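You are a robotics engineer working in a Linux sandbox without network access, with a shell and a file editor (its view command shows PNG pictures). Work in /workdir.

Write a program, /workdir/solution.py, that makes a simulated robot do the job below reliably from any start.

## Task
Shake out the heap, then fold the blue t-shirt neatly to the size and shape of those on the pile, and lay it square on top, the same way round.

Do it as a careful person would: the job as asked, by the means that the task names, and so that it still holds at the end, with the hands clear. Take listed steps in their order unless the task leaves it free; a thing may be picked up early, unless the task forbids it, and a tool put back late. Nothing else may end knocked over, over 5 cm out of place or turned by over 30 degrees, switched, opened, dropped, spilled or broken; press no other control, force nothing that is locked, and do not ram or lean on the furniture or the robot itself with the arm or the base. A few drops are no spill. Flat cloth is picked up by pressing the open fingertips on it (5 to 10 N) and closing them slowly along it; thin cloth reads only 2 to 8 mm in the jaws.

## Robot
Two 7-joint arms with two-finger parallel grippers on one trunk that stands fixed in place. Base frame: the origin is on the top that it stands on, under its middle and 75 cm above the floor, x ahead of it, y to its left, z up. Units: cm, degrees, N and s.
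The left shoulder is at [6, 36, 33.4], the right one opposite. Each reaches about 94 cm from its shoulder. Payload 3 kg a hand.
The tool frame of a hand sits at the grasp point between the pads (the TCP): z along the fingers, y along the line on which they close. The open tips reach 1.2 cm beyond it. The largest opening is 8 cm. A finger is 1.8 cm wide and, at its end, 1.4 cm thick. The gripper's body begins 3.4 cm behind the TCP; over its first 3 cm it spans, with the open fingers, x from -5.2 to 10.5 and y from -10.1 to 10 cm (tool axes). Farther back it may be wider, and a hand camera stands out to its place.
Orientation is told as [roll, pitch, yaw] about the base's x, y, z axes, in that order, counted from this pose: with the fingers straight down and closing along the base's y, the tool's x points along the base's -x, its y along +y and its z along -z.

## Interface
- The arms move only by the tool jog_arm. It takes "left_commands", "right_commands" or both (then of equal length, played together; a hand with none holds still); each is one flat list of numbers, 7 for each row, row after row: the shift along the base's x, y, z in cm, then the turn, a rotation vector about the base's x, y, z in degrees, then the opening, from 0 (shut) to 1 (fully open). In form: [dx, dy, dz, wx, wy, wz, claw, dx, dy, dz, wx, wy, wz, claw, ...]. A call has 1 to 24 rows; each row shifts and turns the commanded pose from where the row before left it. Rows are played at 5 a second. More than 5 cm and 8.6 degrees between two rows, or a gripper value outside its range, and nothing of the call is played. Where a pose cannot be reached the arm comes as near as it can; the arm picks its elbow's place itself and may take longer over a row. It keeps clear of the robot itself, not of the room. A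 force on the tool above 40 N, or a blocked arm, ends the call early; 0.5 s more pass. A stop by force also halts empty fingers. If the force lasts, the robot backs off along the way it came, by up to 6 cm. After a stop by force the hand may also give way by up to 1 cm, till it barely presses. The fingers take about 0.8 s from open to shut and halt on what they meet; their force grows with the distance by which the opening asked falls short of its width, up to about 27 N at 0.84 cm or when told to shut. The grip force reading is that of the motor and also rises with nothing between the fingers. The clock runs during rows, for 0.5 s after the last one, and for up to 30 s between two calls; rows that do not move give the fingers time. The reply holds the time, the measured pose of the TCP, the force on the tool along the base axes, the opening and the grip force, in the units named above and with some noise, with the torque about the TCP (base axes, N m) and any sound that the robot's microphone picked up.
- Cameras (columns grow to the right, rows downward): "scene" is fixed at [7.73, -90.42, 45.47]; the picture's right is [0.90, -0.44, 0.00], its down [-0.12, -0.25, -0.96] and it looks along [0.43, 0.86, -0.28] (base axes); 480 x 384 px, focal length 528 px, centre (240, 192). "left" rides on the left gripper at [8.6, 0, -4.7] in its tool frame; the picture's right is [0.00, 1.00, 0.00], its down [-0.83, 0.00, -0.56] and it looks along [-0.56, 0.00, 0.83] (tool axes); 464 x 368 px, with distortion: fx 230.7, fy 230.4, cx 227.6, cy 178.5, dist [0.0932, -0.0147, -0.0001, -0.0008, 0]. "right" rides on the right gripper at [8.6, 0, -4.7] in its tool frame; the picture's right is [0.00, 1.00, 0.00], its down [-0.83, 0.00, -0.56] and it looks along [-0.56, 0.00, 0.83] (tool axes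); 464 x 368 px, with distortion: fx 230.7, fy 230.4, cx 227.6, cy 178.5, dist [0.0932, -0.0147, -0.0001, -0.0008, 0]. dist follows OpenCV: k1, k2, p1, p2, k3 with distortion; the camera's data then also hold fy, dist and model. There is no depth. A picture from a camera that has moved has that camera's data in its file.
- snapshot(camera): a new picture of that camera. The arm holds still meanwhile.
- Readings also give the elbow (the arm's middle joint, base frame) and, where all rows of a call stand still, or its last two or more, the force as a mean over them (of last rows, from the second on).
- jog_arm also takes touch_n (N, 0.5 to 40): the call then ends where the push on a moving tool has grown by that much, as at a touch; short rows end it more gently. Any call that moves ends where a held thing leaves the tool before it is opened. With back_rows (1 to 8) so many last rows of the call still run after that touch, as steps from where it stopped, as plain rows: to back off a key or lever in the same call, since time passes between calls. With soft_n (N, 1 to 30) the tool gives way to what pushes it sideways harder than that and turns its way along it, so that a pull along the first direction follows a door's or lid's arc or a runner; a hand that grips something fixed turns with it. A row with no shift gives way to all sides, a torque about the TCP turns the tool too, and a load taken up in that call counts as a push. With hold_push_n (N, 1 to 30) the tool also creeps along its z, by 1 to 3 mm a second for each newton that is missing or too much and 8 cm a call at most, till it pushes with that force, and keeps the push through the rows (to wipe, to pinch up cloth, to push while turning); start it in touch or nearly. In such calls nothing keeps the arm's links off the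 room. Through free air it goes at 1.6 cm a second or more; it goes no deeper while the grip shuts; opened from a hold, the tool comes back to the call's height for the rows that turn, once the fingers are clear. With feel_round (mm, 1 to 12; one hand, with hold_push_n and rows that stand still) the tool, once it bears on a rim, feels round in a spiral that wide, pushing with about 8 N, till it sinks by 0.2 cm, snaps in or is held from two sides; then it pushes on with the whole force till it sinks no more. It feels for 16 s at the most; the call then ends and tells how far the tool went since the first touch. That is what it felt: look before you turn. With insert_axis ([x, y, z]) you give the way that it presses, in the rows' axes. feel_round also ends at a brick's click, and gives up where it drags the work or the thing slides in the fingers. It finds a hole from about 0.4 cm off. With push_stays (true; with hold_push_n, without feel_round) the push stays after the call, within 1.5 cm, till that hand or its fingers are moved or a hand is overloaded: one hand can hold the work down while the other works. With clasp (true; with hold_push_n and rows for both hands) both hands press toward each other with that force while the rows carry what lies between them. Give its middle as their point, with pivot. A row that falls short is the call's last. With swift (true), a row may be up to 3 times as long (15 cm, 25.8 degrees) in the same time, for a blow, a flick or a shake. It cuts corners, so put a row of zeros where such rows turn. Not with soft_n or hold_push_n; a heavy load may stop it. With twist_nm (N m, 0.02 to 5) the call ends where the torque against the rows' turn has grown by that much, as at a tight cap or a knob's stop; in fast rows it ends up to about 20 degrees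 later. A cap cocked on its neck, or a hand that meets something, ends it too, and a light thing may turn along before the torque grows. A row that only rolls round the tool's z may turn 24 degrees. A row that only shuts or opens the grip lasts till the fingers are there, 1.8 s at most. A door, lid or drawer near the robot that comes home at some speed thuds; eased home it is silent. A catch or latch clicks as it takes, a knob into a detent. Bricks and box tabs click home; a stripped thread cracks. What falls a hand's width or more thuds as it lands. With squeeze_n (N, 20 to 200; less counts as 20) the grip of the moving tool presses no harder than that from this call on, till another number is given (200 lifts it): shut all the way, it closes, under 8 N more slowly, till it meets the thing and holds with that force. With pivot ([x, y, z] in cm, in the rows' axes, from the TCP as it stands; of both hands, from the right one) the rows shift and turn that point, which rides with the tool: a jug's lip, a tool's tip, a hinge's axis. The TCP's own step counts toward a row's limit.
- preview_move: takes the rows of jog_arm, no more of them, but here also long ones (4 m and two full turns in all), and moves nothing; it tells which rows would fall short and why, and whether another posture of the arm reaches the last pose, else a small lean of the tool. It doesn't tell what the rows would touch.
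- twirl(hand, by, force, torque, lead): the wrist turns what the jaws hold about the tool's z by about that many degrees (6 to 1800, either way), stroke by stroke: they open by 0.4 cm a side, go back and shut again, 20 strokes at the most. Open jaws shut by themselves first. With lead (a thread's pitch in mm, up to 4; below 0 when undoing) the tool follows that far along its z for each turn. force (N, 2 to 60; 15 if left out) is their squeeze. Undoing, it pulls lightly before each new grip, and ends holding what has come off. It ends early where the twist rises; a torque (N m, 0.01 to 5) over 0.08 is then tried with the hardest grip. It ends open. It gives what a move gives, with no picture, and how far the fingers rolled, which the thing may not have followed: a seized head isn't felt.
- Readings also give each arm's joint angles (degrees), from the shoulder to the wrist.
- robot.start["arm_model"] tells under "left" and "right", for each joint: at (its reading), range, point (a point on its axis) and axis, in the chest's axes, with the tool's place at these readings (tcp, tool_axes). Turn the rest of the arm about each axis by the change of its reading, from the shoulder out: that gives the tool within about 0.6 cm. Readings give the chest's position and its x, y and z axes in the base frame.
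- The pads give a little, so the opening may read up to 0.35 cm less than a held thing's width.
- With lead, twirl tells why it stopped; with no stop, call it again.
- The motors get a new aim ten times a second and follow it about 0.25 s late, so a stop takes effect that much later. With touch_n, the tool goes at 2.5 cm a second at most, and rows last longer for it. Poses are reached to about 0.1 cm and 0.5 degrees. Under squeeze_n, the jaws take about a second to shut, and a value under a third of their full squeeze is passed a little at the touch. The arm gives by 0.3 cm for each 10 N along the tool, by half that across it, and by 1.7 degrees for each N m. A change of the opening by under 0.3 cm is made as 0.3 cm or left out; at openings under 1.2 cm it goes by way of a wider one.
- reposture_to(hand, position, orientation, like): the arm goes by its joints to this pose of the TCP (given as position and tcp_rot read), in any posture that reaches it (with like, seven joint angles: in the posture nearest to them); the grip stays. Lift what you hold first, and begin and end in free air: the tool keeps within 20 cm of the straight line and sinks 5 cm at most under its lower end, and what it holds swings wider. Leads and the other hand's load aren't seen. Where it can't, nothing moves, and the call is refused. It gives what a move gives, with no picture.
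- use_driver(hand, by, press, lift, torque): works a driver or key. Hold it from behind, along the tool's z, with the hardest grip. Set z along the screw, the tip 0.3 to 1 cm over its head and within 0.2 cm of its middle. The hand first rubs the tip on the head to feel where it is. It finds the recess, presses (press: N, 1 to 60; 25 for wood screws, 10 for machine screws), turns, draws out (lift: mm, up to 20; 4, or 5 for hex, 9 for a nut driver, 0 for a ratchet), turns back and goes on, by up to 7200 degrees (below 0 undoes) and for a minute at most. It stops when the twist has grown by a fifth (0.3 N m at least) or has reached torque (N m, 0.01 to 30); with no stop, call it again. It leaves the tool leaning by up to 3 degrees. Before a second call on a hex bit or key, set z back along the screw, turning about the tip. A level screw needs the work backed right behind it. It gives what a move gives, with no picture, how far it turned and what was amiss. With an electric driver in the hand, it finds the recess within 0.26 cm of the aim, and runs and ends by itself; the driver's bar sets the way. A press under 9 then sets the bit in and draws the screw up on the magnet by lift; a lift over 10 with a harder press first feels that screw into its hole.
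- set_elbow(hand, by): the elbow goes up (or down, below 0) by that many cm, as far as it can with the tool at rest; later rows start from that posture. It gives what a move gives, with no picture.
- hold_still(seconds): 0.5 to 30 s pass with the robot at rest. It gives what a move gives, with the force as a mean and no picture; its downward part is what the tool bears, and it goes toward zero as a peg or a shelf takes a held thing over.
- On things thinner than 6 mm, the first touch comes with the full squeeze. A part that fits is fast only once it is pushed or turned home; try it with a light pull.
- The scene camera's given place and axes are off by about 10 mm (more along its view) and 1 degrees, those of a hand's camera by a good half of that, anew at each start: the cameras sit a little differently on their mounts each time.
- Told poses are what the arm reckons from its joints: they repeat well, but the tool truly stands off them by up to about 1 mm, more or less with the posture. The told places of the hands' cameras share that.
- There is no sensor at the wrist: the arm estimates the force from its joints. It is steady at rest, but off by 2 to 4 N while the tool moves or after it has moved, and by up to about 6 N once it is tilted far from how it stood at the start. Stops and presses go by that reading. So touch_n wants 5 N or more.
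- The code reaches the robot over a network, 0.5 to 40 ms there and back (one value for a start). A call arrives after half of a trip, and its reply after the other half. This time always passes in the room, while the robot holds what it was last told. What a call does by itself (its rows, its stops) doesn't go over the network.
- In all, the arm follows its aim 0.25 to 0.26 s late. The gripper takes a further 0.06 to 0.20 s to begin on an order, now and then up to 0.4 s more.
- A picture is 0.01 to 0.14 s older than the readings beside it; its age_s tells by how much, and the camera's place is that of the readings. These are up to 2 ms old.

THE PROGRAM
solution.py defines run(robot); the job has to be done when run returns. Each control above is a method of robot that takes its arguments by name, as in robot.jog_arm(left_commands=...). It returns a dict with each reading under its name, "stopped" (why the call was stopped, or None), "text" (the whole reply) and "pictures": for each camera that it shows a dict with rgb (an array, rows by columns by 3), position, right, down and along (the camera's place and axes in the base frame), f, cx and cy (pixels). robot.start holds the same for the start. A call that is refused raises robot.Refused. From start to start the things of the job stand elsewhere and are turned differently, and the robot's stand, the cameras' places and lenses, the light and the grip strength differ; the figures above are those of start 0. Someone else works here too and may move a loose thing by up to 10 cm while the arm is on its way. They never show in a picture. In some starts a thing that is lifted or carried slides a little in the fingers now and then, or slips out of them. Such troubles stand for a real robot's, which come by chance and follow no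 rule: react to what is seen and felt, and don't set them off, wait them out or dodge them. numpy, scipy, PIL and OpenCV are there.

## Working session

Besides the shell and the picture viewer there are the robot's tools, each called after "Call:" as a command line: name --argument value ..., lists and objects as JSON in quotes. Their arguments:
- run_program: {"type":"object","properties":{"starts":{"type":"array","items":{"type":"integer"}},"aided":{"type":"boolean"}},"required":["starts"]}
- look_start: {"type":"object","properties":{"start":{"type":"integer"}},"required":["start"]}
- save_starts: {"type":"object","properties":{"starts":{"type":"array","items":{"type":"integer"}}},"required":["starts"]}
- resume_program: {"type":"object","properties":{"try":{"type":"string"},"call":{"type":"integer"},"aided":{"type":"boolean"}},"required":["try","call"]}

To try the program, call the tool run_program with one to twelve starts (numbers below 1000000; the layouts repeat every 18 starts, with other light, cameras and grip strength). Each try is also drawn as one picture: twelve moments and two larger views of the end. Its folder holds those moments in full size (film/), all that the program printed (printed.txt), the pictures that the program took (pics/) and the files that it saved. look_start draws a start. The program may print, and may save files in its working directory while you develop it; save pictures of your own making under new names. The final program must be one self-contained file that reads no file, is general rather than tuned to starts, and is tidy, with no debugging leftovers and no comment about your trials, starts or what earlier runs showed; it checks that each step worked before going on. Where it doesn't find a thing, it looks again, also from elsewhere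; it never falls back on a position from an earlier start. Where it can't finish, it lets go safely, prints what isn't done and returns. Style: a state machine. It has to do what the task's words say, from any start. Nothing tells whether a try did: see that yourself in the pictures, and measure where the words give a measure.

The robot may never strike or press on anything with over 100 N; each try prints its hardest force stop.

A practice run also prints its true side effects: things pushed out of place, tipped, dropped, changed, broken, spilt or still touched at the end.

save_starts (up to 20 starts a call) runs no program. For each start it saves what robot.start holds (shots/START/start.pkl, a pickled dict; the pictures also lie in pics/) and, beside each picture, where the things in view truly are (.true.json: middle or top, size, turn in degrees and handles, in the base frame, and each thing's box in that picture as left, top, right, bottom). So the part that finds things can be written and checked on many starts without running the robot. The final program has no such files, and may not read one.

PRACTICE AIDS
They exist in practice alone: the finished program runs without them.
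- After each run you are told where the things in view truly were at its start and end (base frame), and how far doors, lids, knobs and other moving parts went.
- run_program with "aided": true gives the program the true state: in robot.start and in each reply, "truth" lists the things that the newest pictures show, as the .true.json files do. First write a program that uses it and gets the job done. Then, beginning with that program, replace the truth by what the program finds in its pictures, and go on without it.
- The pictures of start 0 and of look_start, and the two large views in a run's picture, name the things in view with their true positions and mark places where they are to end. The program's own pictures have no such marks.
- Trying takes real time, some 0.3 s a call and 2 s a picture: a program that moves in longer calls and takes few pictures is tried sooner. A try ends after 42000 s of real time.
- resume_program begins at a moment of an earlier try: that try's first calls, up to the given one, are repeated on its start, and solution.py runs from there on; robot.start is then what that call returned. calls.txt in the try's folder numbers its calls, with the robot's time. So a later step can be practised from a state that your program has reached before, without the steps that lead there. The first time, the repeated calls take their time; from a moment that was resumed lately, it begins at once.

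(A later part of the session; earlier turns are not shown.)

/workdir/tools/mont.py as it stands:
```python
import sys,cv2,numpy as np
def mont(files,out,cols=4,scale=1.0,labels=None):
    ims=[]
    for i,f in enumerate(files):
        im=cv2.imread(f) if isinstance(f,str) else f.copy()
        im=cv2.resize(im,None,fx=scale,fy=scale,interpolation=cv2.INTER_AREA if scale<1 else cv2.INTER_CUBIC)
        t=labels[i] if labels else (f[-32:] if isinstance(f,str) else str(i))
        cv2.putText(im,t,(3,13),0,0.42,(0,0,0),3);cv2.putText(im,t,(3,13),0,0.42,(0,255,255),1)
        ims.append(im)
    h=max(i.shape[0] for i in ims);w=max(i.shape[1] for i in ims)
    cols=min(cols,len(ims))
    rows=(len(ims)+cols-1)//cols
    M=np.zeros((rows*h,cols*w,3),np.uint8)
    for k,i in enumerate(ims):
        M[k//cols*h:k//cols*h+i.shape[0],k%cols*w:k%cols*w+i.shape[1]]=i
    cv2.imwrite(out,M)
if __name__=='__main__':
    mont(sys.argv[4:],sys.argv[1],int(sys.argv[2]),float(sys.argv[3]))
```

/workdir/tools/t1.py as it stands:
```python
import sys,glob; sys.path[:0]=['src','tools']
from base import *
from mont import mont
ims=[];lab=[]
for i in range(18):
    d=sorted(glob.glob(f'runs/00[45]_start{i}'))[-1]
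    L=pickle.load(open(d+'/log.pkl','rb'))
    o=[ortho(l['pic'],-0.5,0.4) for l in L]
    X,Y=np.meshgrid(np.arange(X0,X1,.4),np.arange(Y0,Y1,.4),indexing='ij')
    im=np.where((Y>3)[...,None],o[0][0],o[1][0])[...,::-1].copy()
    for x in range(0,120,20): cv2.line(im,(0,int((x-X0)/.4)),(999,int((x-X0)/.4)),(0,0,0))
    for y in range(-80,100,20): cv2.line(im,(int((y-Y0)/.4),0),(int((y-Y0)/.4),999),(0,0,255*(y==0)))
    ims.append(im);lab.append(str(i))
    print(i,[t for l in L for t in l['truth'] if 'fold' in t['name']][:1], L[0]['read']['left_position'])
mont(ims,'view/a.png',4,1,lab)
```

View /workdir/view/a.png

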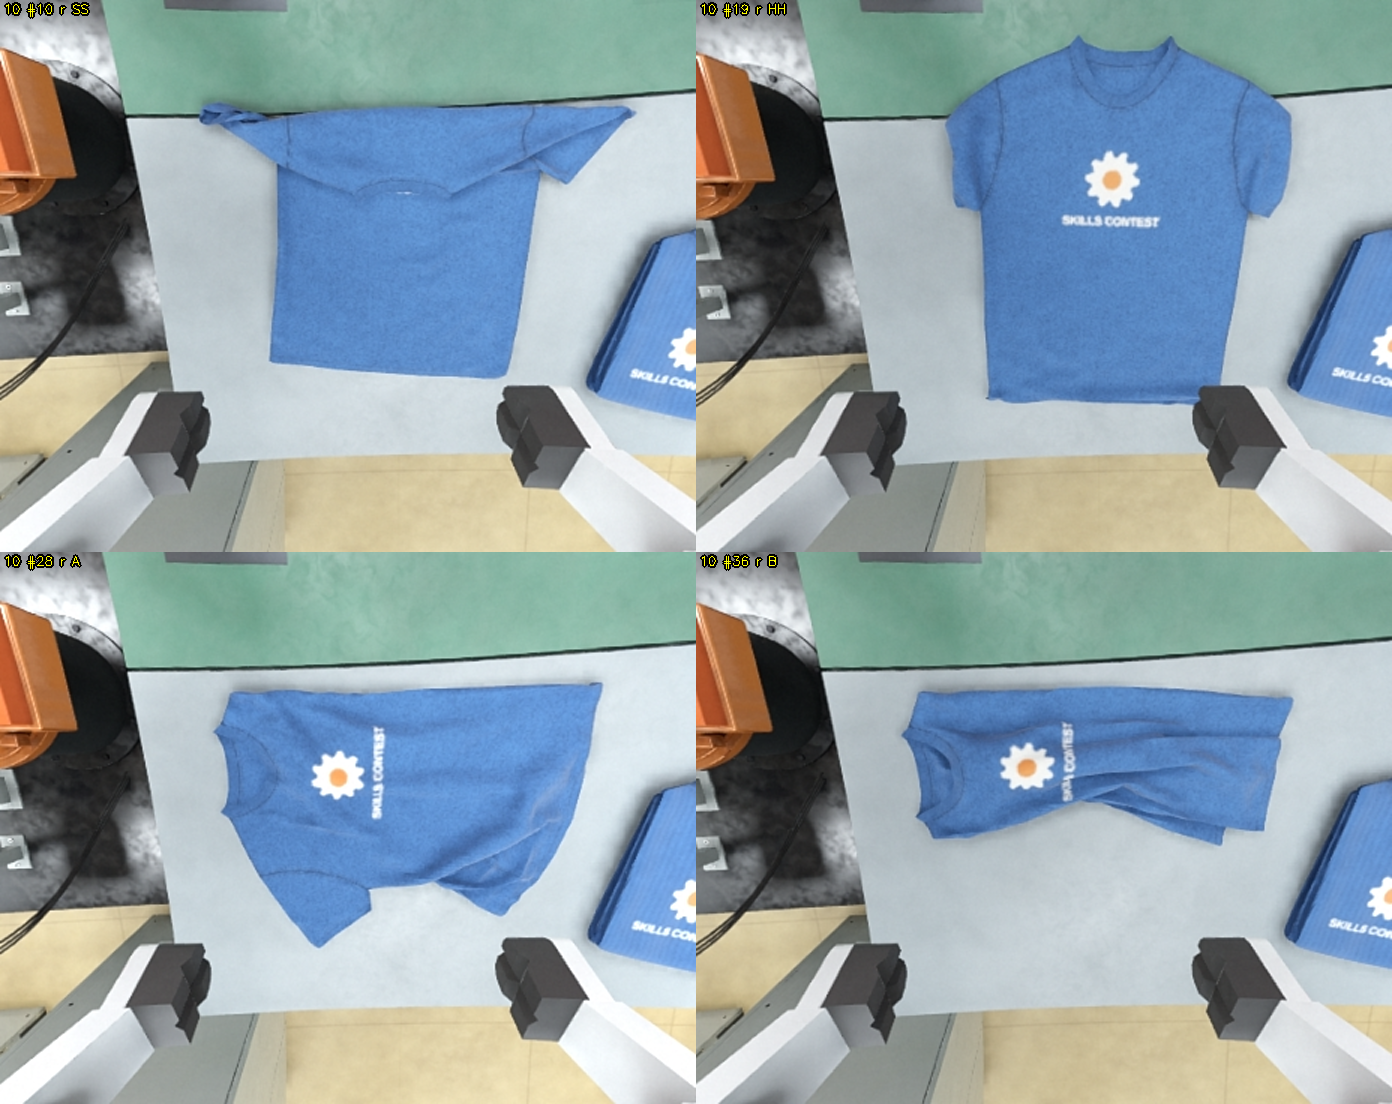

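```bash
cd /workdir && ls && ls runs && cat src/base.py && cat src/lib1.py && cat src/e3.py
```

```text
pics
runs
shots
solution.py
src
start0
tools
view
002_start1
003_start0
003_start2
004_start0
004_start1
004_start2
004_start3
004_start4
004_start5
004_start6
004_start7
004_start8
005_start10
005_start11
005_start12
005_start13
005_start14
005_start15
005_start16
005_start17
005_start9
006_start0
006_start4
007_start0
007_start1
007_start10
007_start13
007_start14
007_start15
007_start16
007_start3
007_start4
007_start5
007_start7
007_start8
008_start0
008_start1
008_start10
008_start13
008_start14
008_start15
008_start16
008_start3
008_start4
008_start5
008_start7
008_start8
009_start10
010_start10
011_start10
012_start10
import math, time, pickle
import numpy as np
import cv2
from scipy.spatial.transform import Rotation as Rot
from scipy import ndimage, optimize

T0 = time.time()
HANDS = ("left", "right")
OTHER = {"left": "right", "right": "left"}
SIDE = {"left": 1.0, "right": -1.0}
SHOULDER = {"left": np.array([6.0, 36.0, 33.4]), "right": np.array([6.0, -36.0, 33.4])}
TIP = 1.2

def unit(v):
    v = np.asarray(v, float)
    return v / max(np.linalg.norm(v), 1e-9)
def heading(v): return math.degrees(math.atan2(v[1], v[0]))
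def direction(deg): return np.array([math.cos(math.radians(deg)), math.sin(math.radians(deg))])
def wrap(a, period=360.0): return (a + period / 2) % period - period / 2
def perp(v): return np.array([-v[1], v[0]])

# pose: x, y, z, yaw, lean_x, lean_y, opening(cm); fingers lean toward (lean_x, lean_y) by its length in degrees
def rot_of(p):
    return Rot.from_rotvec([p[5], -p[4], 0.0], degrees=True) * Rot.from_euler("z", p[3], degrees=True)
def azimuth(hand, xy): return heading(np.asarray(xy)[:2] - SHOULDER[hand][:2])
def radius(hand, xy): return float(np.linalg.norm(np.asarray(xy)[:2] - SHOULDER[hand][:2]))
def wrist_span(r, z, lean):
    s, c = math.sin(math.radians(lean)), math.cos(math.radians(lean))
    return math.hypot(r - 8.8 * c - 20.7 * s, z - 8.8 * s + 20.7 * c - 33.4)
def lean_needed(hand, xy, z, span=68.0):
    r = radius(hand, xy)
    if wrist_span(r, z, 0) < 26 or r < 30:
        return float(next((l for l in range(0, -40, -2) if wrist_span(r, z, l) >= 26), -40))
    best = min(range(0, 111, 2), key=lambda l: (max(wrist_span(r, z, l), span), l))
    return float(best)
def pose(hand, xy, z, yaw=None, opening=0.0, lean=None):
    az = azimuth(hand, xy)
    if lean is None: lean = lean_needed(hand, xy, z)
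    lv = lean * direction(az) if np.isscalar(lean) else lean
    return np.array([xy[0], xy[1], z, az if yaw is None else yaw, lv[0], lv[1], opening], float)
def jaw_yaw(hand, xy, closing, bias=0.0):
    mid = azimuth(hand, xy) - SIDE[hand] * bias
    return mid + wrap(heading(closing) - 90 - mid, 180)

def tr(rep):
    for t in rep.get("truth") or []:
        if t["name"] == "blue t-shirt": return t

class Arms:
    def __init__(self, robot):
        self.robot = robot
        self.last = robot.start
        self.log = []
        self.at = {}
        for h in HANDS:
            q = self.last[h + "_joint angles"]
            o = self.last[h + "_opening"]
            self.at[h] = np.array([0, 0, 0, azimuth(h, self.last[h + "_position"]) + SIDE[h] * q[6], 0, 0, o if o > 2.5 else 0.0])
        self.sync()
    def sync(self):
        for h in HANDS:
            r = Rot.from_euler("xyz", self.last[h + "_tcp_rot"], degrees=True)
            f = r.apply([0, 0, -1.0])
            lean = unit(f[:2]) * math.degrees(math.acos(np.clip(-f[2], -1, 1)))
            yaw = (Rot.from_rotvec([lean[1], -lean[0], 0], degrees=True).inv() * r).as_rotvec(degrees=True)[2]
            p = self.at[h]
            p[:3] = self.last[h + "_position"]; p[3] += wrap(yaw - p[3]); p[4:6] = lean
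    def play(self, tracks, tag="", **kw):
        """tracks: hand -> list of poses, one per row"""
        n = len(next(iter(tracks.values())))
        for i in range(0, n, 24):
            args = {}; big = False
            for h, track in tracks.items():
                prev = self.at[h]; rows = []
                for p in track[i:i + 24]:
                    dp = p[:3] - prev[:3]; dr = (rot_of(p) * rot_of(prev).inv()).as_rotvec(degrees=True)
                    dp = dp * min(1, 14.9 / max(np.linalg.norm(dp), 1e-9)); dr = dr * min(1, 25.7 / max(np.linalg.norm(dr), 1e-9))
                    big |= np.linalg.norm(dp) > 4.99 or np.linalg.norm(dr) > 8.59
                    rows += [*dp, *dr, np.clip(p[6] / 8, 0, 1)]; prev = p
                args[h + "_commands"] = [round(float(v), 4) for v in rows]
                self.at[h] = prev.copy()
            if big: args["swift"] = True
            t = self.last["time_s"]; t1 = time.time()
            self.last = r = self.robot.jog_arm(**args, **kw)
            want = {h: self.at[h].copy() for h in tracks}
            self.sync()
            self.note("%s n=%d%s dt=%.1f t=%.1f real=%.0f " % (tag, min(24, n - i), "S" * bool(big), r["time_s"] - t, r["time_s"], time.time() - t1) + " ".join(
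                "%s%s err=%.1f/%.0f F=%s o=%.2f/%.0f q=%s" % (h[0], np.round(self.at[h][:6]).astype(int).tolist(), np.linalg.norm(want[h][:3] - self.at[h][:3]), np.abs(want[h][3:6] - self.at[h][3:6]).max(), np.round(r[h + "_force"]).astype(int).tolist(), r[h + "_opening"], r[h + "_gripper_force"], np.round(r[h + "_joint angles"]).astype(int).tolist()) for h in tracks).replace(", ", ",") + (" STOP " + str(r["stopped"]) if r["stopped"] else ""))
            self.log.append(dict(tag=tag, truth=r.get("truth"), read={k: v for k, v in r.items() if k not in ("pictures", "arm_model")}))
            if r["stopped"]: break
        return self.last
    def note(self, *s):
        with open("notes.txt", "a") as f: print(*s, file=f)
    def move(self, *legs, step=10.0, turn=20.0, tag="", **kw):
        hands = [h for h in HANDS if any(h in l for l in legs)]
        cur = {h: self.at[h].copy() for h in hands}
        tracks = {h: [] for h in hands}
        for leg in legs:
            n = leg.get("rows", 1)
            for h in hands:
                d = leg.get(h, cur[h]) - cur[h]
                n = max(n, math.ceil(np.linalg.norm(d[:3]) / leg.get("step", step)), math.ceil(np.linalg.norm(d[3:6]) / turn))
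            for h in hands:
                goal = leg.get(h, cur[h])
                tracks[h] += [cur[h] + (goal - cur[h]) * (k + 1) / n for k in range(n)]
                cur[h] = goal
        return self.play(tracks, tag=tag, **kw)
    def shifted(self, hand, d=(0, 0, 0), opening=None):
        p = self.at[hand].copy(); p[:3] += d
        if opening is not None: p[6] = opening
        return p
    def snap(self, cam, tag=""):
        rep = self.robot.snapshot(camera=cam)
        pic = rep["pictures"][cam]
        self.log.append(dict(tag=tag, cam=cam, pic=pic, truth=rep.get("truth"), read={k: v for k, v in self.last.items() if k not in ("pictures", "text", "arm_model")}))
        self.truth = tr(rep)
        self.note("SNAP", cam, tag, len(self.log) - 1, self.truth and [self.truth[k] for k in ("own_corners", "neck", "lies_open")])
        return pic
    def dump(self):
        pickle.dump(self.log, open("log.pkl", "wb"))

def project(pic, pts):
    d = np.asarray(pts, float) - np.asarray(pic["position"])
    z = d @ np.asarray(pic["along"])
    zs = np.maximum(z, 1e-3)
    x = d @ np.asarray(pic["right"]) / zs; y = d @ np.asarray(pic["down"]) / zs
    r2 = x * x + y * y
    if pic.get("dist") is not None:
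        k1, k2, p1, p2, k3 = pic["dist"]
        rr = np.minimum(r2, 3.0)
        s = 1 + k1 * rr + k2 * rr ** 2 + k3 * rr ** 3
        x, y = x * s + 2 * p1 * x * y + p2 * (rr + 2 * x * x), y * s + p1 * (rr + 2 * y * y) + 2 * p2 * x * y
    ok = (z > 1) & (r2 < 3)
    return np.stack([pic["f"] * x + pic["cx"], pic.get("fy", pic["f"]) * y + pic["cy"]], -1), ok

X0, X1, Y0, Y1 = 0, 115, -85, 95
def grid(res):
    return np.stack(np.meshgrid(np.arange(X0, X1, res), np.arange(Y0, Y1, res), indexing="ij"), -1)
def ortho(pic, z=0.0, res=0.25):
    G = grid(res)
    uv, ok = project(pic, np.concatenate([G, np.full_like(G[..., :1], z)], -1))
    h, w = pic["rgb"].shape[:2]
    ok &= (uv[..., 0] >= 0) & (uv[..., 0] <= w - 1) & (uv[..., 1] >= 0) & (uv[..., 1] <= h - 1)
    im = cv2.remap(pic["rgb"], uv[..., 0].astype(np.float32), uv[..., 1].astype(np.float32), cv2.INTER_CUBIC)
    im[~ok] = 0
    return im, ok, uv
def blueness(rgb):
    f = rgb.astype(np.float32) + 4
    return np.log(f[..., 2] / f[..., 0])
RES=0.4
G=grid(RES)
def blue(im):
    f=im.astype(np.float32)+4
    return (np.log(f[...,2]/f[...,0])>0.40)&(np.log(f[...,2]/f[...,1])>0.18)
def comps(m,amin=30):
    lab,n=ndimage.label(ndimage.binary_opening(m))
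    cs=[lab==i+1 for i in range(n) if (lab==i+1).sum()*RES*RES>amin]
    return sorted(cs,key=lambda c:-c.sum())
def look_pose(h,x,y,z=60,opening=8.0):
    return np.array([x,y,z,0,-20,0,opening],float)
def pinch(a,zt,grips,opening=8.0,tag="pinch",mode=1):
    over={h:pose(h,xy,zt+9,jaw_yaw(h,xy,c),opening,lean=min(16,lean_needed(h,xy,zt+1.2,70))) for h,(xy,c) in grips.items()}
    down={h:p.copy() for h,p in over.items()}
    for p in down.values(): p[2]=zt+TIP+0.6
    a.move(over,dict(down,step=4),tag=tag+" down")
    tracks={}
    for h in grips:
        p=a.at[h].copy(); tracks[h]=[p.copy() for k in range(2)]
        n=mode
        for k in range(n):
            p=p.copy(); p[6]=opening*(1-(k+1)/n); tracks[h].append(p)
    a.play(tracks,tag=tag+" shut",hold_push_n=7)
def tip(a,h,zt,pile,d):
    im,ok,_=ortho(a.snap(h,"tip"),zt+0.5,RES)
    m=comps(blue(im)&~pile&(G[...,0]<95)&(G[...,1]>-65)&(G[...,1]<60))[0]
    P=G[m]; s=P@d
    end=P[s>s.max()-1].mean(0)
    near=P[np.linalg.norm(P-end,axis=1)<8].mean(0)
    inw=unit(near-end)
    a.note("tip",end,inw)
    return end+inw*2.5,perp(inw)
def run(robot):
    a = Arms(robot)
    try: go(a,robot)
    except Exception:
        import traceback; a.note(traceback.format_exc()); print("exception")
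    finally: a.dump()

def stretch(a,limit,force=3.0,inc=1.0):
    u=unit(a.at["left"][:3]-a.at["right"][:3])
    for k in range(12):
        d=np.linalg.norm(a.at["left"][:3]-a.at["right"][:3])
        T=(np.array(a.last["right_force"])-a.last["left_force"])@u/2
        a.note("span %.1f T %.1f"%(d,T))
        if T>force or d>limit: break
        a.move({"left":a.shifted("left",u*inc),"right":a.shifted("right",-u*inc)},tag="stretch")
    return d

def pinch(a,zt,grips,opening=4.0,tag="pinch",high=8):
    """grips: hand -> (xy, yaw)"""
    over={h:pose(h,xy,zt+high,yaw,opening,lean=float(np.clip(lean_needed(h,xy,zt+4,70),-20,20))) for h,(xy,yaw) in grips.items()}
    down={h:p.copy() for h,p in over.items()}
    for p in down.values(): p[2]=zt+TIP+0.7
    a.move(over,dict(down,step=4),tag=tag+" down")
    a.move({h:a.shifted(h) for h in grips}|{"rows":2},hold_push_n=7,tag=tag+" press")
    a.note("height",[round(a.at[h][2]-zt,2) for h in grips])
    a.move({h:a.shifted(h,opening=0) for h in grips},tag=tag+" shut")
def line_pinch(a,zt,pl,pr,**k):
    th=90+wrap(heading(np.array(pl)-pr)-90)
    pinch(a,zt,{"left":(pl,th-180),"right":(pr,th)},**k)
def held(a):
    l,r=a.at["left"],a.at["right"]
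    return (l[:2]+r[:2])/2, 90+wrap(heading(l-r)-90), np.linalg.norm(l[:2]-r[:2])
def carry(a,zt,way,tag="carry"):
    """way: list of (centre, heading, span, z, step)"""
    c,th,d=held(a); cur=np.array([*c,th,d,(a.at["left"][2]+a.at["right"][2])/2-zt]); th0=th
    tracks={h:[] for h in HANDS}
    for c,th,d,z,step in way:
        goal=np.array([*c,th,d,z]); dl=goal-cur
        n=max(1,math.ceil((np.linalg.norm(dl[[0,1,4]])+abs(dl[3])/2+abs(math.radians(dl[2]))*d/2)/step))
        for k in range(n):
            w=cur+dl*(k+1)/n
            for h in HANDS:
                p=pose(h,w[:2]+SIDE[h]*direction(w[2])*w[3]/2,w[4]+zt,a.at[h][3]+w[2]-th0)
                lim=20+6*max(0,w[4]-2)
                p[4:6]*=min(1,lim/max(1e-6,np.linalg.norm(p[4:6])))
                prev=(tracks[h] or [a.at[h]])[-1]; dv=p[4:6]-prev[4:6]
                p[4:6]=prev[4:6]+dv*min(1,16/max(1e-6,np.linalg.norm(dv)))
                tracks[h].append(p)
        cur=goal
    a.play(tracks,tag=tag)
def release(a,hands=HANDS,op=3.5,d=(0,0)):
    a.move({h:a.shifted(h,(0,0,0),op) for h in hands},{h:a.shifted(h,(*d,5),op) for h in hands}|{"step":3},tag="release")
def look(a,tag,x=48):
    a.move({h:pose(h,SHOULDER[h][:2]+direction(azimuth(h,a.at[h]))*np.clip(radius(h,a.at[h]),38,70),18,a.at[h][3],4) for h in HANDS if a.at[h][2]<15},
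           {"left":look_pose("left",x,18,58),"right":look_pose("right",x,-18,58)},step=14,turn=25,tag="look")
    a.snap("left",tag); a.snap("right",tag)
    return np.array(a.truth["own_corners"])[:,:2],np.array(a.truth["neck"][:2])
def go(a,robot):
    zt=0.0
    a.move({"left":a.shifted("left",(0,0,0),8)},{"left":pose("left",(42,30),12,0,8)},tag="free")
    a.snap("scene","diag"); c=np.array(a.truth["own_corners"])
    h=c[2,:2]; inw=unit([-1,-1])
    pinch(a,zt,{"left":(h+inw*1,-135)},opening=5)
    up=lambda d,z:{h:pose(h,(52,-6+SIDE[h]*d/2),z,-90*SIDE[h]) for h in HANDS}
    a.move(up(55,30),up(68,58),tag="up")
    carry(a,zt,[((82,-6),90,68,57,8),((82,-6),90,68,51,2),((32,-6),90,68,3,7)],"SS")
    release(a); c,n=look(a,"SS")
    c=c[:2]; c=c[np.argsort(-c[:,1])]; u=unit(c[0]-c[1]); v=perp(u)
    line_pinch(a,zt,c[0]-1.5*u+2*v,c[1]+1.5*u+2*v)
    _,_,d=held(a)
    carry(a,zt,[((60,-6),90,d,35,10),((34,-6),90,d,68,10),((24,-6),90,d,67,5),((24,-6),90,d,63,2),((78,-6),90,d,7,7),((84,-6),90,d,2.5,4)],"HH")
    release(a); c,n=look(a,"HH")
    def frame(c,n):
        hc=c[:2].mean(0); ax=unit(n-hc); a.note("frame",hc,n,np.linalg.norm(n-hc),np.linalg.norm(c[0]-c[1]))
        return hc,ax,perp(ax)
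    hc,ax,b=frame(c,n)
    if np.linalg.norm(n-hc)<55: return
    b=b*np.sign(b[1])
    line_pinch(a,zt,hc+2*ax+14*b,n-4.5*ax+14*b)
    m,th,d=held(a)
    carry(a,zt,[(m+(0,-14),th+10,d,18,7),((58,-5),90,d,52,9),((81,-5),90,d,55,8),((81,-5),90,d,51,2),((40,-5),90,d,9,7),((35,-5),90,d,2.2,4)],"A")
    release(a); c,n=look(a,"A")
    pl,pr=np.array([33,-5+d/2]),np.array([33,-5-d/2])
    line_pinch(a,zt,pl+(28,0),pr+(28,0))
    m,th,d=held(a)
    carry(a,zt,[(m+(-24,0),th,d,24,6),(m+(-24,0),th,d,23,1),(m+(-4,0),th,d,4,5),(m+(-1,0),th,d,2.2,3)],"B")
    release(a); c,n=look(a,"B")
```

```bash
cd /workdir && cat src/e2.py && cat tools/mock.py && cat tools/show.py && cat tools/orth.py && cat tools/n.sh && cat runs/012_start10/calls.txt | head -100
```

```text
RES=0.4
G=grid(RES)
def blue(im):
    f=im.astype(np.float32)+4
    return (np.log(f[...,2]/f[...,0])>0.40)&(np.log(f[...,2]/f[...,1])>0.18)
def comps(m,amin=30):
    lab,n=ndimage.label(ndimage.binary_opening(m))
    cs=[lab==i+1 for i in range(n) if (lab==i+1).sum()*RES*RES>amin]
    return sorted(cs,key=lambda c:-c.sum())
def look_pose(h,x,y,z=60,opening=8.0):
    return np.array([x,y,z,0,-20,0,opening],float)
def pinch(a,zt,grips,opening=8.0,tag="pinch",mode=0):
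    over={h:pose(h,xy,zt+9,jaw_yaw(h,xy,c),opening,lean=min(16,lean_needed(h,xy,zt+1.2,70))) for h,(xy,c) in grips.items()}
    down={h:p.copy() for h,p in over.items()}
    for p in down.values(): p[2]=zt+TIP+0.6
    a.move(over,dict(down,step=4),tag=tag+" down")
    tracks={}
    for h in grips:
        p=a.at[h].copy(); tracks[h]=[p.copy() for k in range(2)]
        n=5
        for k in range(n):
            p=p.copy(); p[6]=opening*(1-(k+1)/n); p[0]+=0.02*(-1)**k; tracks[h].append(p)
        tracks[h].append(p.copy())
    a.play(tracks,tag=tag+" shut",hold_push_n=7)
def tip(a,h,zt,pile,d):
    im,ok,_=ortho(a.snap(h,"tip"),zt+0.5,RES)
    m=comps(blue(im)&~pile&(G[...,0]<95)&(G[...,1]>-65)&(G[...,1]<60))[0]
    P=G[m]; s=P@d
    end=P[s>s.max()-1].mean(0)
    near=P[np.linalg.norm(P-end,axis=1)<8].mean(0)
    inw=unit(near-end)
    a.note("tip",end,inw)
    return end+inw*2.5,perp(inw)
def run(robot):
    a = Arms(robot)
    try: go(a,robot)
    except Exception:
        import traceback; a.note(traceback.format_exc()); print("exception")
    finally: a.dump()
def go(a,robot):
    a.move({"left":look_pose("left",45,30),"right":look_pose("right",45,-25)},tag="look")
    il,ok,_=ortho(a.snap("left"),3,RES); ir,ok,_=ortho(a.snap("right"),7,RES)
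    pile=ndimage.binary_dilation(comps(blue(il)&(G[...,1]>0))[0],iterations=8)
    heap=G[comps(blue(ir)&(G[...,1]<5))[0]].mean(0)
    a.move({"left":pose("left",(40,10),3,opening=8),"right":pose("right",heap,22,opening=8)},tag="over")
    a.move({"left":a.shifted("left",(0,0,-4))},step=0.5,touch_n=6,tag="touch")
    zt=a.at["left"][2]-TIP; a.note("zt",zt)
    a.move({"left":a.shifted("left",(0,0,15)),"right":pose("right",heap,6,opening=8)},tag="in")
    a.move({"left":look_pose("left",42,45,50),"right":a.shifted("right",opening=0)},tag="shut")
    a.move({"right":pose("right",heap,40)},{"right":pose("right",(48,0),88,yaw=45)},tag="lift")
    a.snap("scene"); a.snap("left","hang")
    a.move({"right":pose("right",(45,-42),22),"left":look_pose("left",48,12,50)},step=8,tag="lay")
    pinch(a,zt,{"left":tip(a,"left",zt,pile,np.array([0,1.]))})
    a.snap("left","held")
    a.move({"left":pose("left",(48,12),45),"right":pose("right",(45,-42),45)},tag="up")
    a.move({"right":a.shifted("right",(0,-1,0),8),"rows":2},{"left":pose("left",(45,5),90,yaw=-40),"right":look_pose("right",42,-50,50)},{"left":pose("left",(45,-10),92,yaw=-50)},tag="swap")
    a.snap("scene"); a.snap("right","hang")
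    a.move({"left":pose("left",(42,30),45),"right":look_pose("right",48,-22,50)},step=8,tag="lay")
    pinch(a,zt,{"right":tip(a,"right",zt,pile,np.array([0,-1.]))})
    a.snap("right","held")
    a.move({"left":pose("left",(50,32),70,yaw=0),"right":pose("right",(50,-38),70,yaw=0)},tag="up")
    for k in range(8):
        a.move({"left":a.shifted("left",(0,2,0)),"right":a.shifted("right",(0,-2,0))},tag="stretch")
        if a.last["right_force"][1]-a.last["left_force"][1]>12: break
    a.snap("scene","stretched")
    yl,yr=a.at["left"][1]-1,a.at["right"][1]+1
    both=lambda x,z,**k:dict({"left":pose("left",(x,yl),z,yaw=0),"right":pose("right",(x,yr),z,yaw=0)},**k)
    a.move(both(80,60),both(36,8,step=8),both(33,3),tag="fling")
    a.move({h:a.shifted(h,(0,0,1),8) for h in HANDS}|{"rows":3},{"left":look_pose("left",45,15),"right":look_pose("right",45,-25)},tag="look")
    a.snap("left","end"); a.snap("right","end")
"""Kinematic stand-in for dry runs: the table is a flat picture."""
import sys,glob,os,pickle,math; sys.path[:0]=['/workdir/src','/workdir/tools']
import numpy as np,cv2
from scipy.spatial.transform import Rotation as Rot
import base
RD=np.diag([-1.,1,-1])
class Mock:
    class Refused(Exception): pass
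    def __init__(s,n):
        s.start=pickle.load(open(f'/workdir/shots/{n}/start.pkl','rb'))
        L=pickle.load(open(sorted(glob.glob(f'/workdir/runs/00[45]_start{n}'))[-1]+'/log.pkl','rb'))
        s.start['truth']=L[1]['truth']
        o=[base.ortho(l['pic'],0,.25) for l in L]; G=base.grid(.25)
        s.tex=np.where((G[...,1]>3)[...,None],o[0][0],o[1][0]); s.tex[s.tex.sum(-1)==0]=(110,165,135)
        s.st={k:v for k,v in s.start.items() if k not in('pictures','arm_model')}
    def rep(s,stop=None): return dict(s.st,stopped=stop,pictures={})
    def jog_arm(s,left_commands=None,right_commands=None,swift=False,**kw):
        stop=None
        if left_commands and right_commands: assert len(left_commands)==len(right_commands)
        assert not(swift and ('hold_push_n' in kw or 'soft_n' in kw))
        for h,c in(('left',left_commands),('right',right_commands)):
            if c is None: continue
            assert all(type(v) is float for v in c)
            R=np.array(c).reshape(-1,7); assert 1<=len(R)<=24
            p=np.array(s.st[h+'_position']); r=Rot.from_euler('xyz',s.st[h+'_tcp_rot'],degrees=True)
            for w in R:
                k=3 if swift else 1
                assert np.linalg.norm(w[:3])<=5*k and np.linalg.norm(w[3:6])<=8.6*k and 0<=w[6]<=1,w
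                p=p+w[:3]; r=Rot.from_rotvec(w[3:6],degrees=True)*r
                if 'touch_n' in kw and p[2]<1: p[2]=1; stop='touch'; break
            s.st[h+'_position']=p.tolist(); s.st[h+'_tcp_rot']=r.as_euler('xyz',degrees=True).tolist(); s.st[h+'_opening']=max(.5,w[6]*8)
        s.st['time_s']+=len(R)*.2+.5
        return s.rep(stop)
    def hold_still(s,seconds): s.st['time_s']+=seconds; return s.rep()
    def preview_move(s,**k): return dict(text='all reached',stopped=None)
    def reposture_to(s,hand,position,orientation,like=None):
        s.st[hand+'_position']=list(position); s.st[hand+'_tcp_rot']=list(orientation); return s.rep()
    def snapshot(s,camera):
        p=dict(s.start['pictures'][camera])
        if camera!='scene':
            R=Rot.from_euler('xyz',s.st[camera+'_tcp_rot'],degrees=True).as_matrix()@RD
            p.update(position=np.array(s.st[camera+'_position'])+R@[8.6,0,-4.7],right=R@[0,1,0],down=R@[-.8268,0,-.5625],along=R@[-.5625,0,.8268])
            h,w=p['rgb'].shape[:2]; uv=np.stack(np.meshgrid(np.arange(w),np.arange(h)),-1).astype(np.float32)
            n=cv2.undistortPoints(uv.reshape(-1,1,2),np.array([[p['f'],0,p['cx']],[0,p['fy'],p['cy']],[0,0,1]]),p['dist']).reshape(h,w,2)
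            d=n[...,:1]*p['right']+n[...,1:]*p['down']+p['along']; t=np.where(d[...,2]<-.01,-p['position'][2]/np.minimum(d[...,2],-.01),1e4)
            W=p['position']+d*t[...,None]
            p['rgb']=cv2.remap(s.tex,((W[...,1]-base.Y0)/.25).astype(np.float32),((W[...,0]-base.X0)/.25).astype(np.float32),1,borderValue=(150,150,140))
        return dict(s.rep(),pictures={camera:p})
if __name__=='__main__':
    import runpy
    os.makedirs('/tmp/mock',exist_ok=True); os.chdir('/tmp/mock'); open('notes.txt','w')
    runpy.run_path('/workdir/solution.py')['run'](Mock(int(sys.argv[1])))
import sys,glob; sys.path[:0]=['/workdir/src','/workdir/tools']
from base import *
from mont import mont
def load(d): return pickle.load(open(f'/workdir/runs/{d}/log.pkl','rb'))
if __name__=='__main__':
    # show.py run starts tags cols scale [cams]
    run,starts,tags,cols,sc=sys.argv[1:6]; cams=sys.argv[6].split(',') if len(sys.argv)>6 else ['left','right','scene']
    ims=[];lab=[]
    ds=sorted([d.split('/')[-1] for d in glob.glob(f'/workdir/runs/{run}_*')],key=lambda d:(len(d),d)) if starts=='all' else [glob.glob(f'/workdir/runs/{run}_*start{s}')[0].split('/')[-1] for s in starts.split(',')]
    for d in ds:
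        for i,l in enumerate(load(d)):
            if 'pic' in l and l['cam'] in cams and (tags=='all' or l['tag'] in tags.split(',') or str(i) in tags.split(',')):
                ims.append(np.ascontiguousarray(l['pic']['rgb'][...,::-1])); lab.append(f"{d.split('start')[-1]} #{i} {l['cam'][0]} {l['tag']}")
    mont(ims,'/workdir/view/a.png',int(cols),float(sc),lab)
import sys,glob; sys.path[:0]=['/workdir/src','/workdir/tools']
from base import *
from mont import mont
from show import load
def draw(l,z=0.3,box=(15,95,-50,40),res=0.12,gridstep=10):
    im,ok,_=ortho(l['pic'],z,res); im=im[...,::-1].copy()
    px=lambda x,y:(int(round((y-Y0)/res)),int(round((x-X0)/res)))
    for x in range(0,120,gridstep):
        for y in range(-80,100,gridstep): cv2.drawMarker(im,px(x,y),(0,0,0),0,5)
        cv2.putText(im,str(x),px(x,box[2]),0,.4,(0,0,255))
    for y in range(-80,100,gridstep): cv2.putText(im,str(y),px(box[1]-1,y),0,.4,(0,0,255))
    t=tr(l)
    if t:
        for c in t['own_corners']+[t['neck']]: cv2.circle(im,px(*c[:2]),3,(0,255,255),-1)
    a,b=px(box[0],box[2]),px(box[1],box[3])
    return im[a[1]:b[1],a[0]:b[0]]
if __name__=='__main__':
    mont([draw(load('010_start10')[13],box=(25,90,-45,35)),draw(load('011_start10')[17],box=(25,90,-45,35)),draw(load('009_start10')[1],box=(25,90,-45,35)),draw(load('008_start10')[1],3.9,box=(40,100,10,80))],'view/a.png',2)
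#!/bin/bash
sed -E 's/ q=\[[^]]*\]//g; s/; the commanded.*//; s/err=0\.[0-3]\/[01] //g; s/, /,/g' /workdir/runs/$1/notes.txt | cut -c1-${2:-200}
1 1.6 s jog_arm
2 1.7 s snapshot
3 1.7 s snapshot
4 3.7 s jog_arm
5 5.4 s jog_arm
6 7.1 s jog_arm
7 10.4 s jog_arm
8 13.0 s jog_arm
9 13.0 s snapshot
10 13.0 s snapshot
11 16.4 s jog_arm
12 16.4 s snapshot
13 19.3 s jog_arm
14 28.1 s jog_arm
15 28.1 s snapshot
16 29.8 s jog_arm
17 32.2 s jog_arm
18 32.2 s snapshot
19 32.2 s snapshot
20 35.2 s jog_arm
21 35.2 s snapshot
22 38.1 s jog_arm
23 42.6 s jog_arm
24 42.7 s snapshot
25 45.0 s jog_arm
26 45.7 s jog_arm
27 45.7 s snapshot
28 49.7 s jog_arm
29 52.8 s jog_arm
30 52.8 s snapshot
31 55.3 s jog_arm
32 56.2 s jog_arm
33 61.8 s jog_arm
34 64.5 s jog_arm
35 68.5 s jog_arm
36 70.2 s jog_arm
37 72.4 s jog_arm
38 72.4 s snapshot
39 72.5 s snapshot
40 75.4 s jog_arm
41 76.3 s jog_arm
42 81.8 s jog_arm
43 88.1 s jog_arm
44 89.6 s jog_arm
45 91.9 s jog_arm
46 93.7 s jog_arm
47 93.8 s snapshot
48 93.8 s snapshot
49 96.7 s jog_arm
50 97.7 s jog_arm
51 103.2 s jog_arm
52 109.5 s jog_arm
53 111.2 s jog_arm
54 112.8 s jog_arm
55 114.8 s jog_arm
56 114.8 s snapshot
57 114.8 s snapshot
58 117.7 s jog_arm
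59 118.7 s jog_arm
60 124.2 s jog_arm
61 127.7 s jog_arm
62 129.3 s jog_arm
63 131.0 s jog_arm
64 131.0 s snapshot
65 131.0 s snapshot
```

```bash
cd /workdir && python3 tools/show.py 012 all SS,HH,A,B 2 1.5 right && cp view/a.png view/b.png && python3 tools/t1.py; ls view; cat shots/10/pics/*scene.true.json | head -80
```

```text
0 [] [54.96, 30.1, 62.0]
1 [] [54.99, 29.86, 61.97]
2 [] [54.93, 30.09, 62.01]
3 [] [54.96, 30.0, 61.99]
4 [] [54.99, 30.0, 62.0]
5 [] [55.05, 29.94, 61.98]
6 [] [54.98, 29.91, 61.94]
7 [] [54.93, 29.91, 61.99]
8 [] [54.94, 30.02, 62.0]
9 [] [54.96, 30.02, 61.99]
10 [] [55.03, 29.93, 61.91]
11 [] [55.09, 30.01, 62.01]
12 [] [55.05, 29.84, 61.94]
13 [] [54.94, 30.01, 62.05]
14 [] [54.93, 30.01, 62.02]
15 [] [54.93, 30.04, 62.05]
16 [] [54.93, 30.04, 62.05]
17 [] [54.98, 30.04, 62.08]
a.png
b.png
{"time_s": 0.0, "things": [{"name": "blue t-shirt", "centre": [46.4, -23.6, 5.3], "corners": [[38.1, -31.4, 11.2], [54.3, -34.9, 2.2], [54.4, -14.5, 2.8], [45.0, -12.7, 1.3]], "top_z": 16.5, "own_corners": [[54.8, -27.4, 0.1], [52.2, -25.6, 0.1], [55.1, -18.6, 2.5], [54.0, -19.3, 0.0]], "lies_open": 0.1, "neck": [43.4, -22.7, 8.7], "box": [186, 228, 347, 384]}]}
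```

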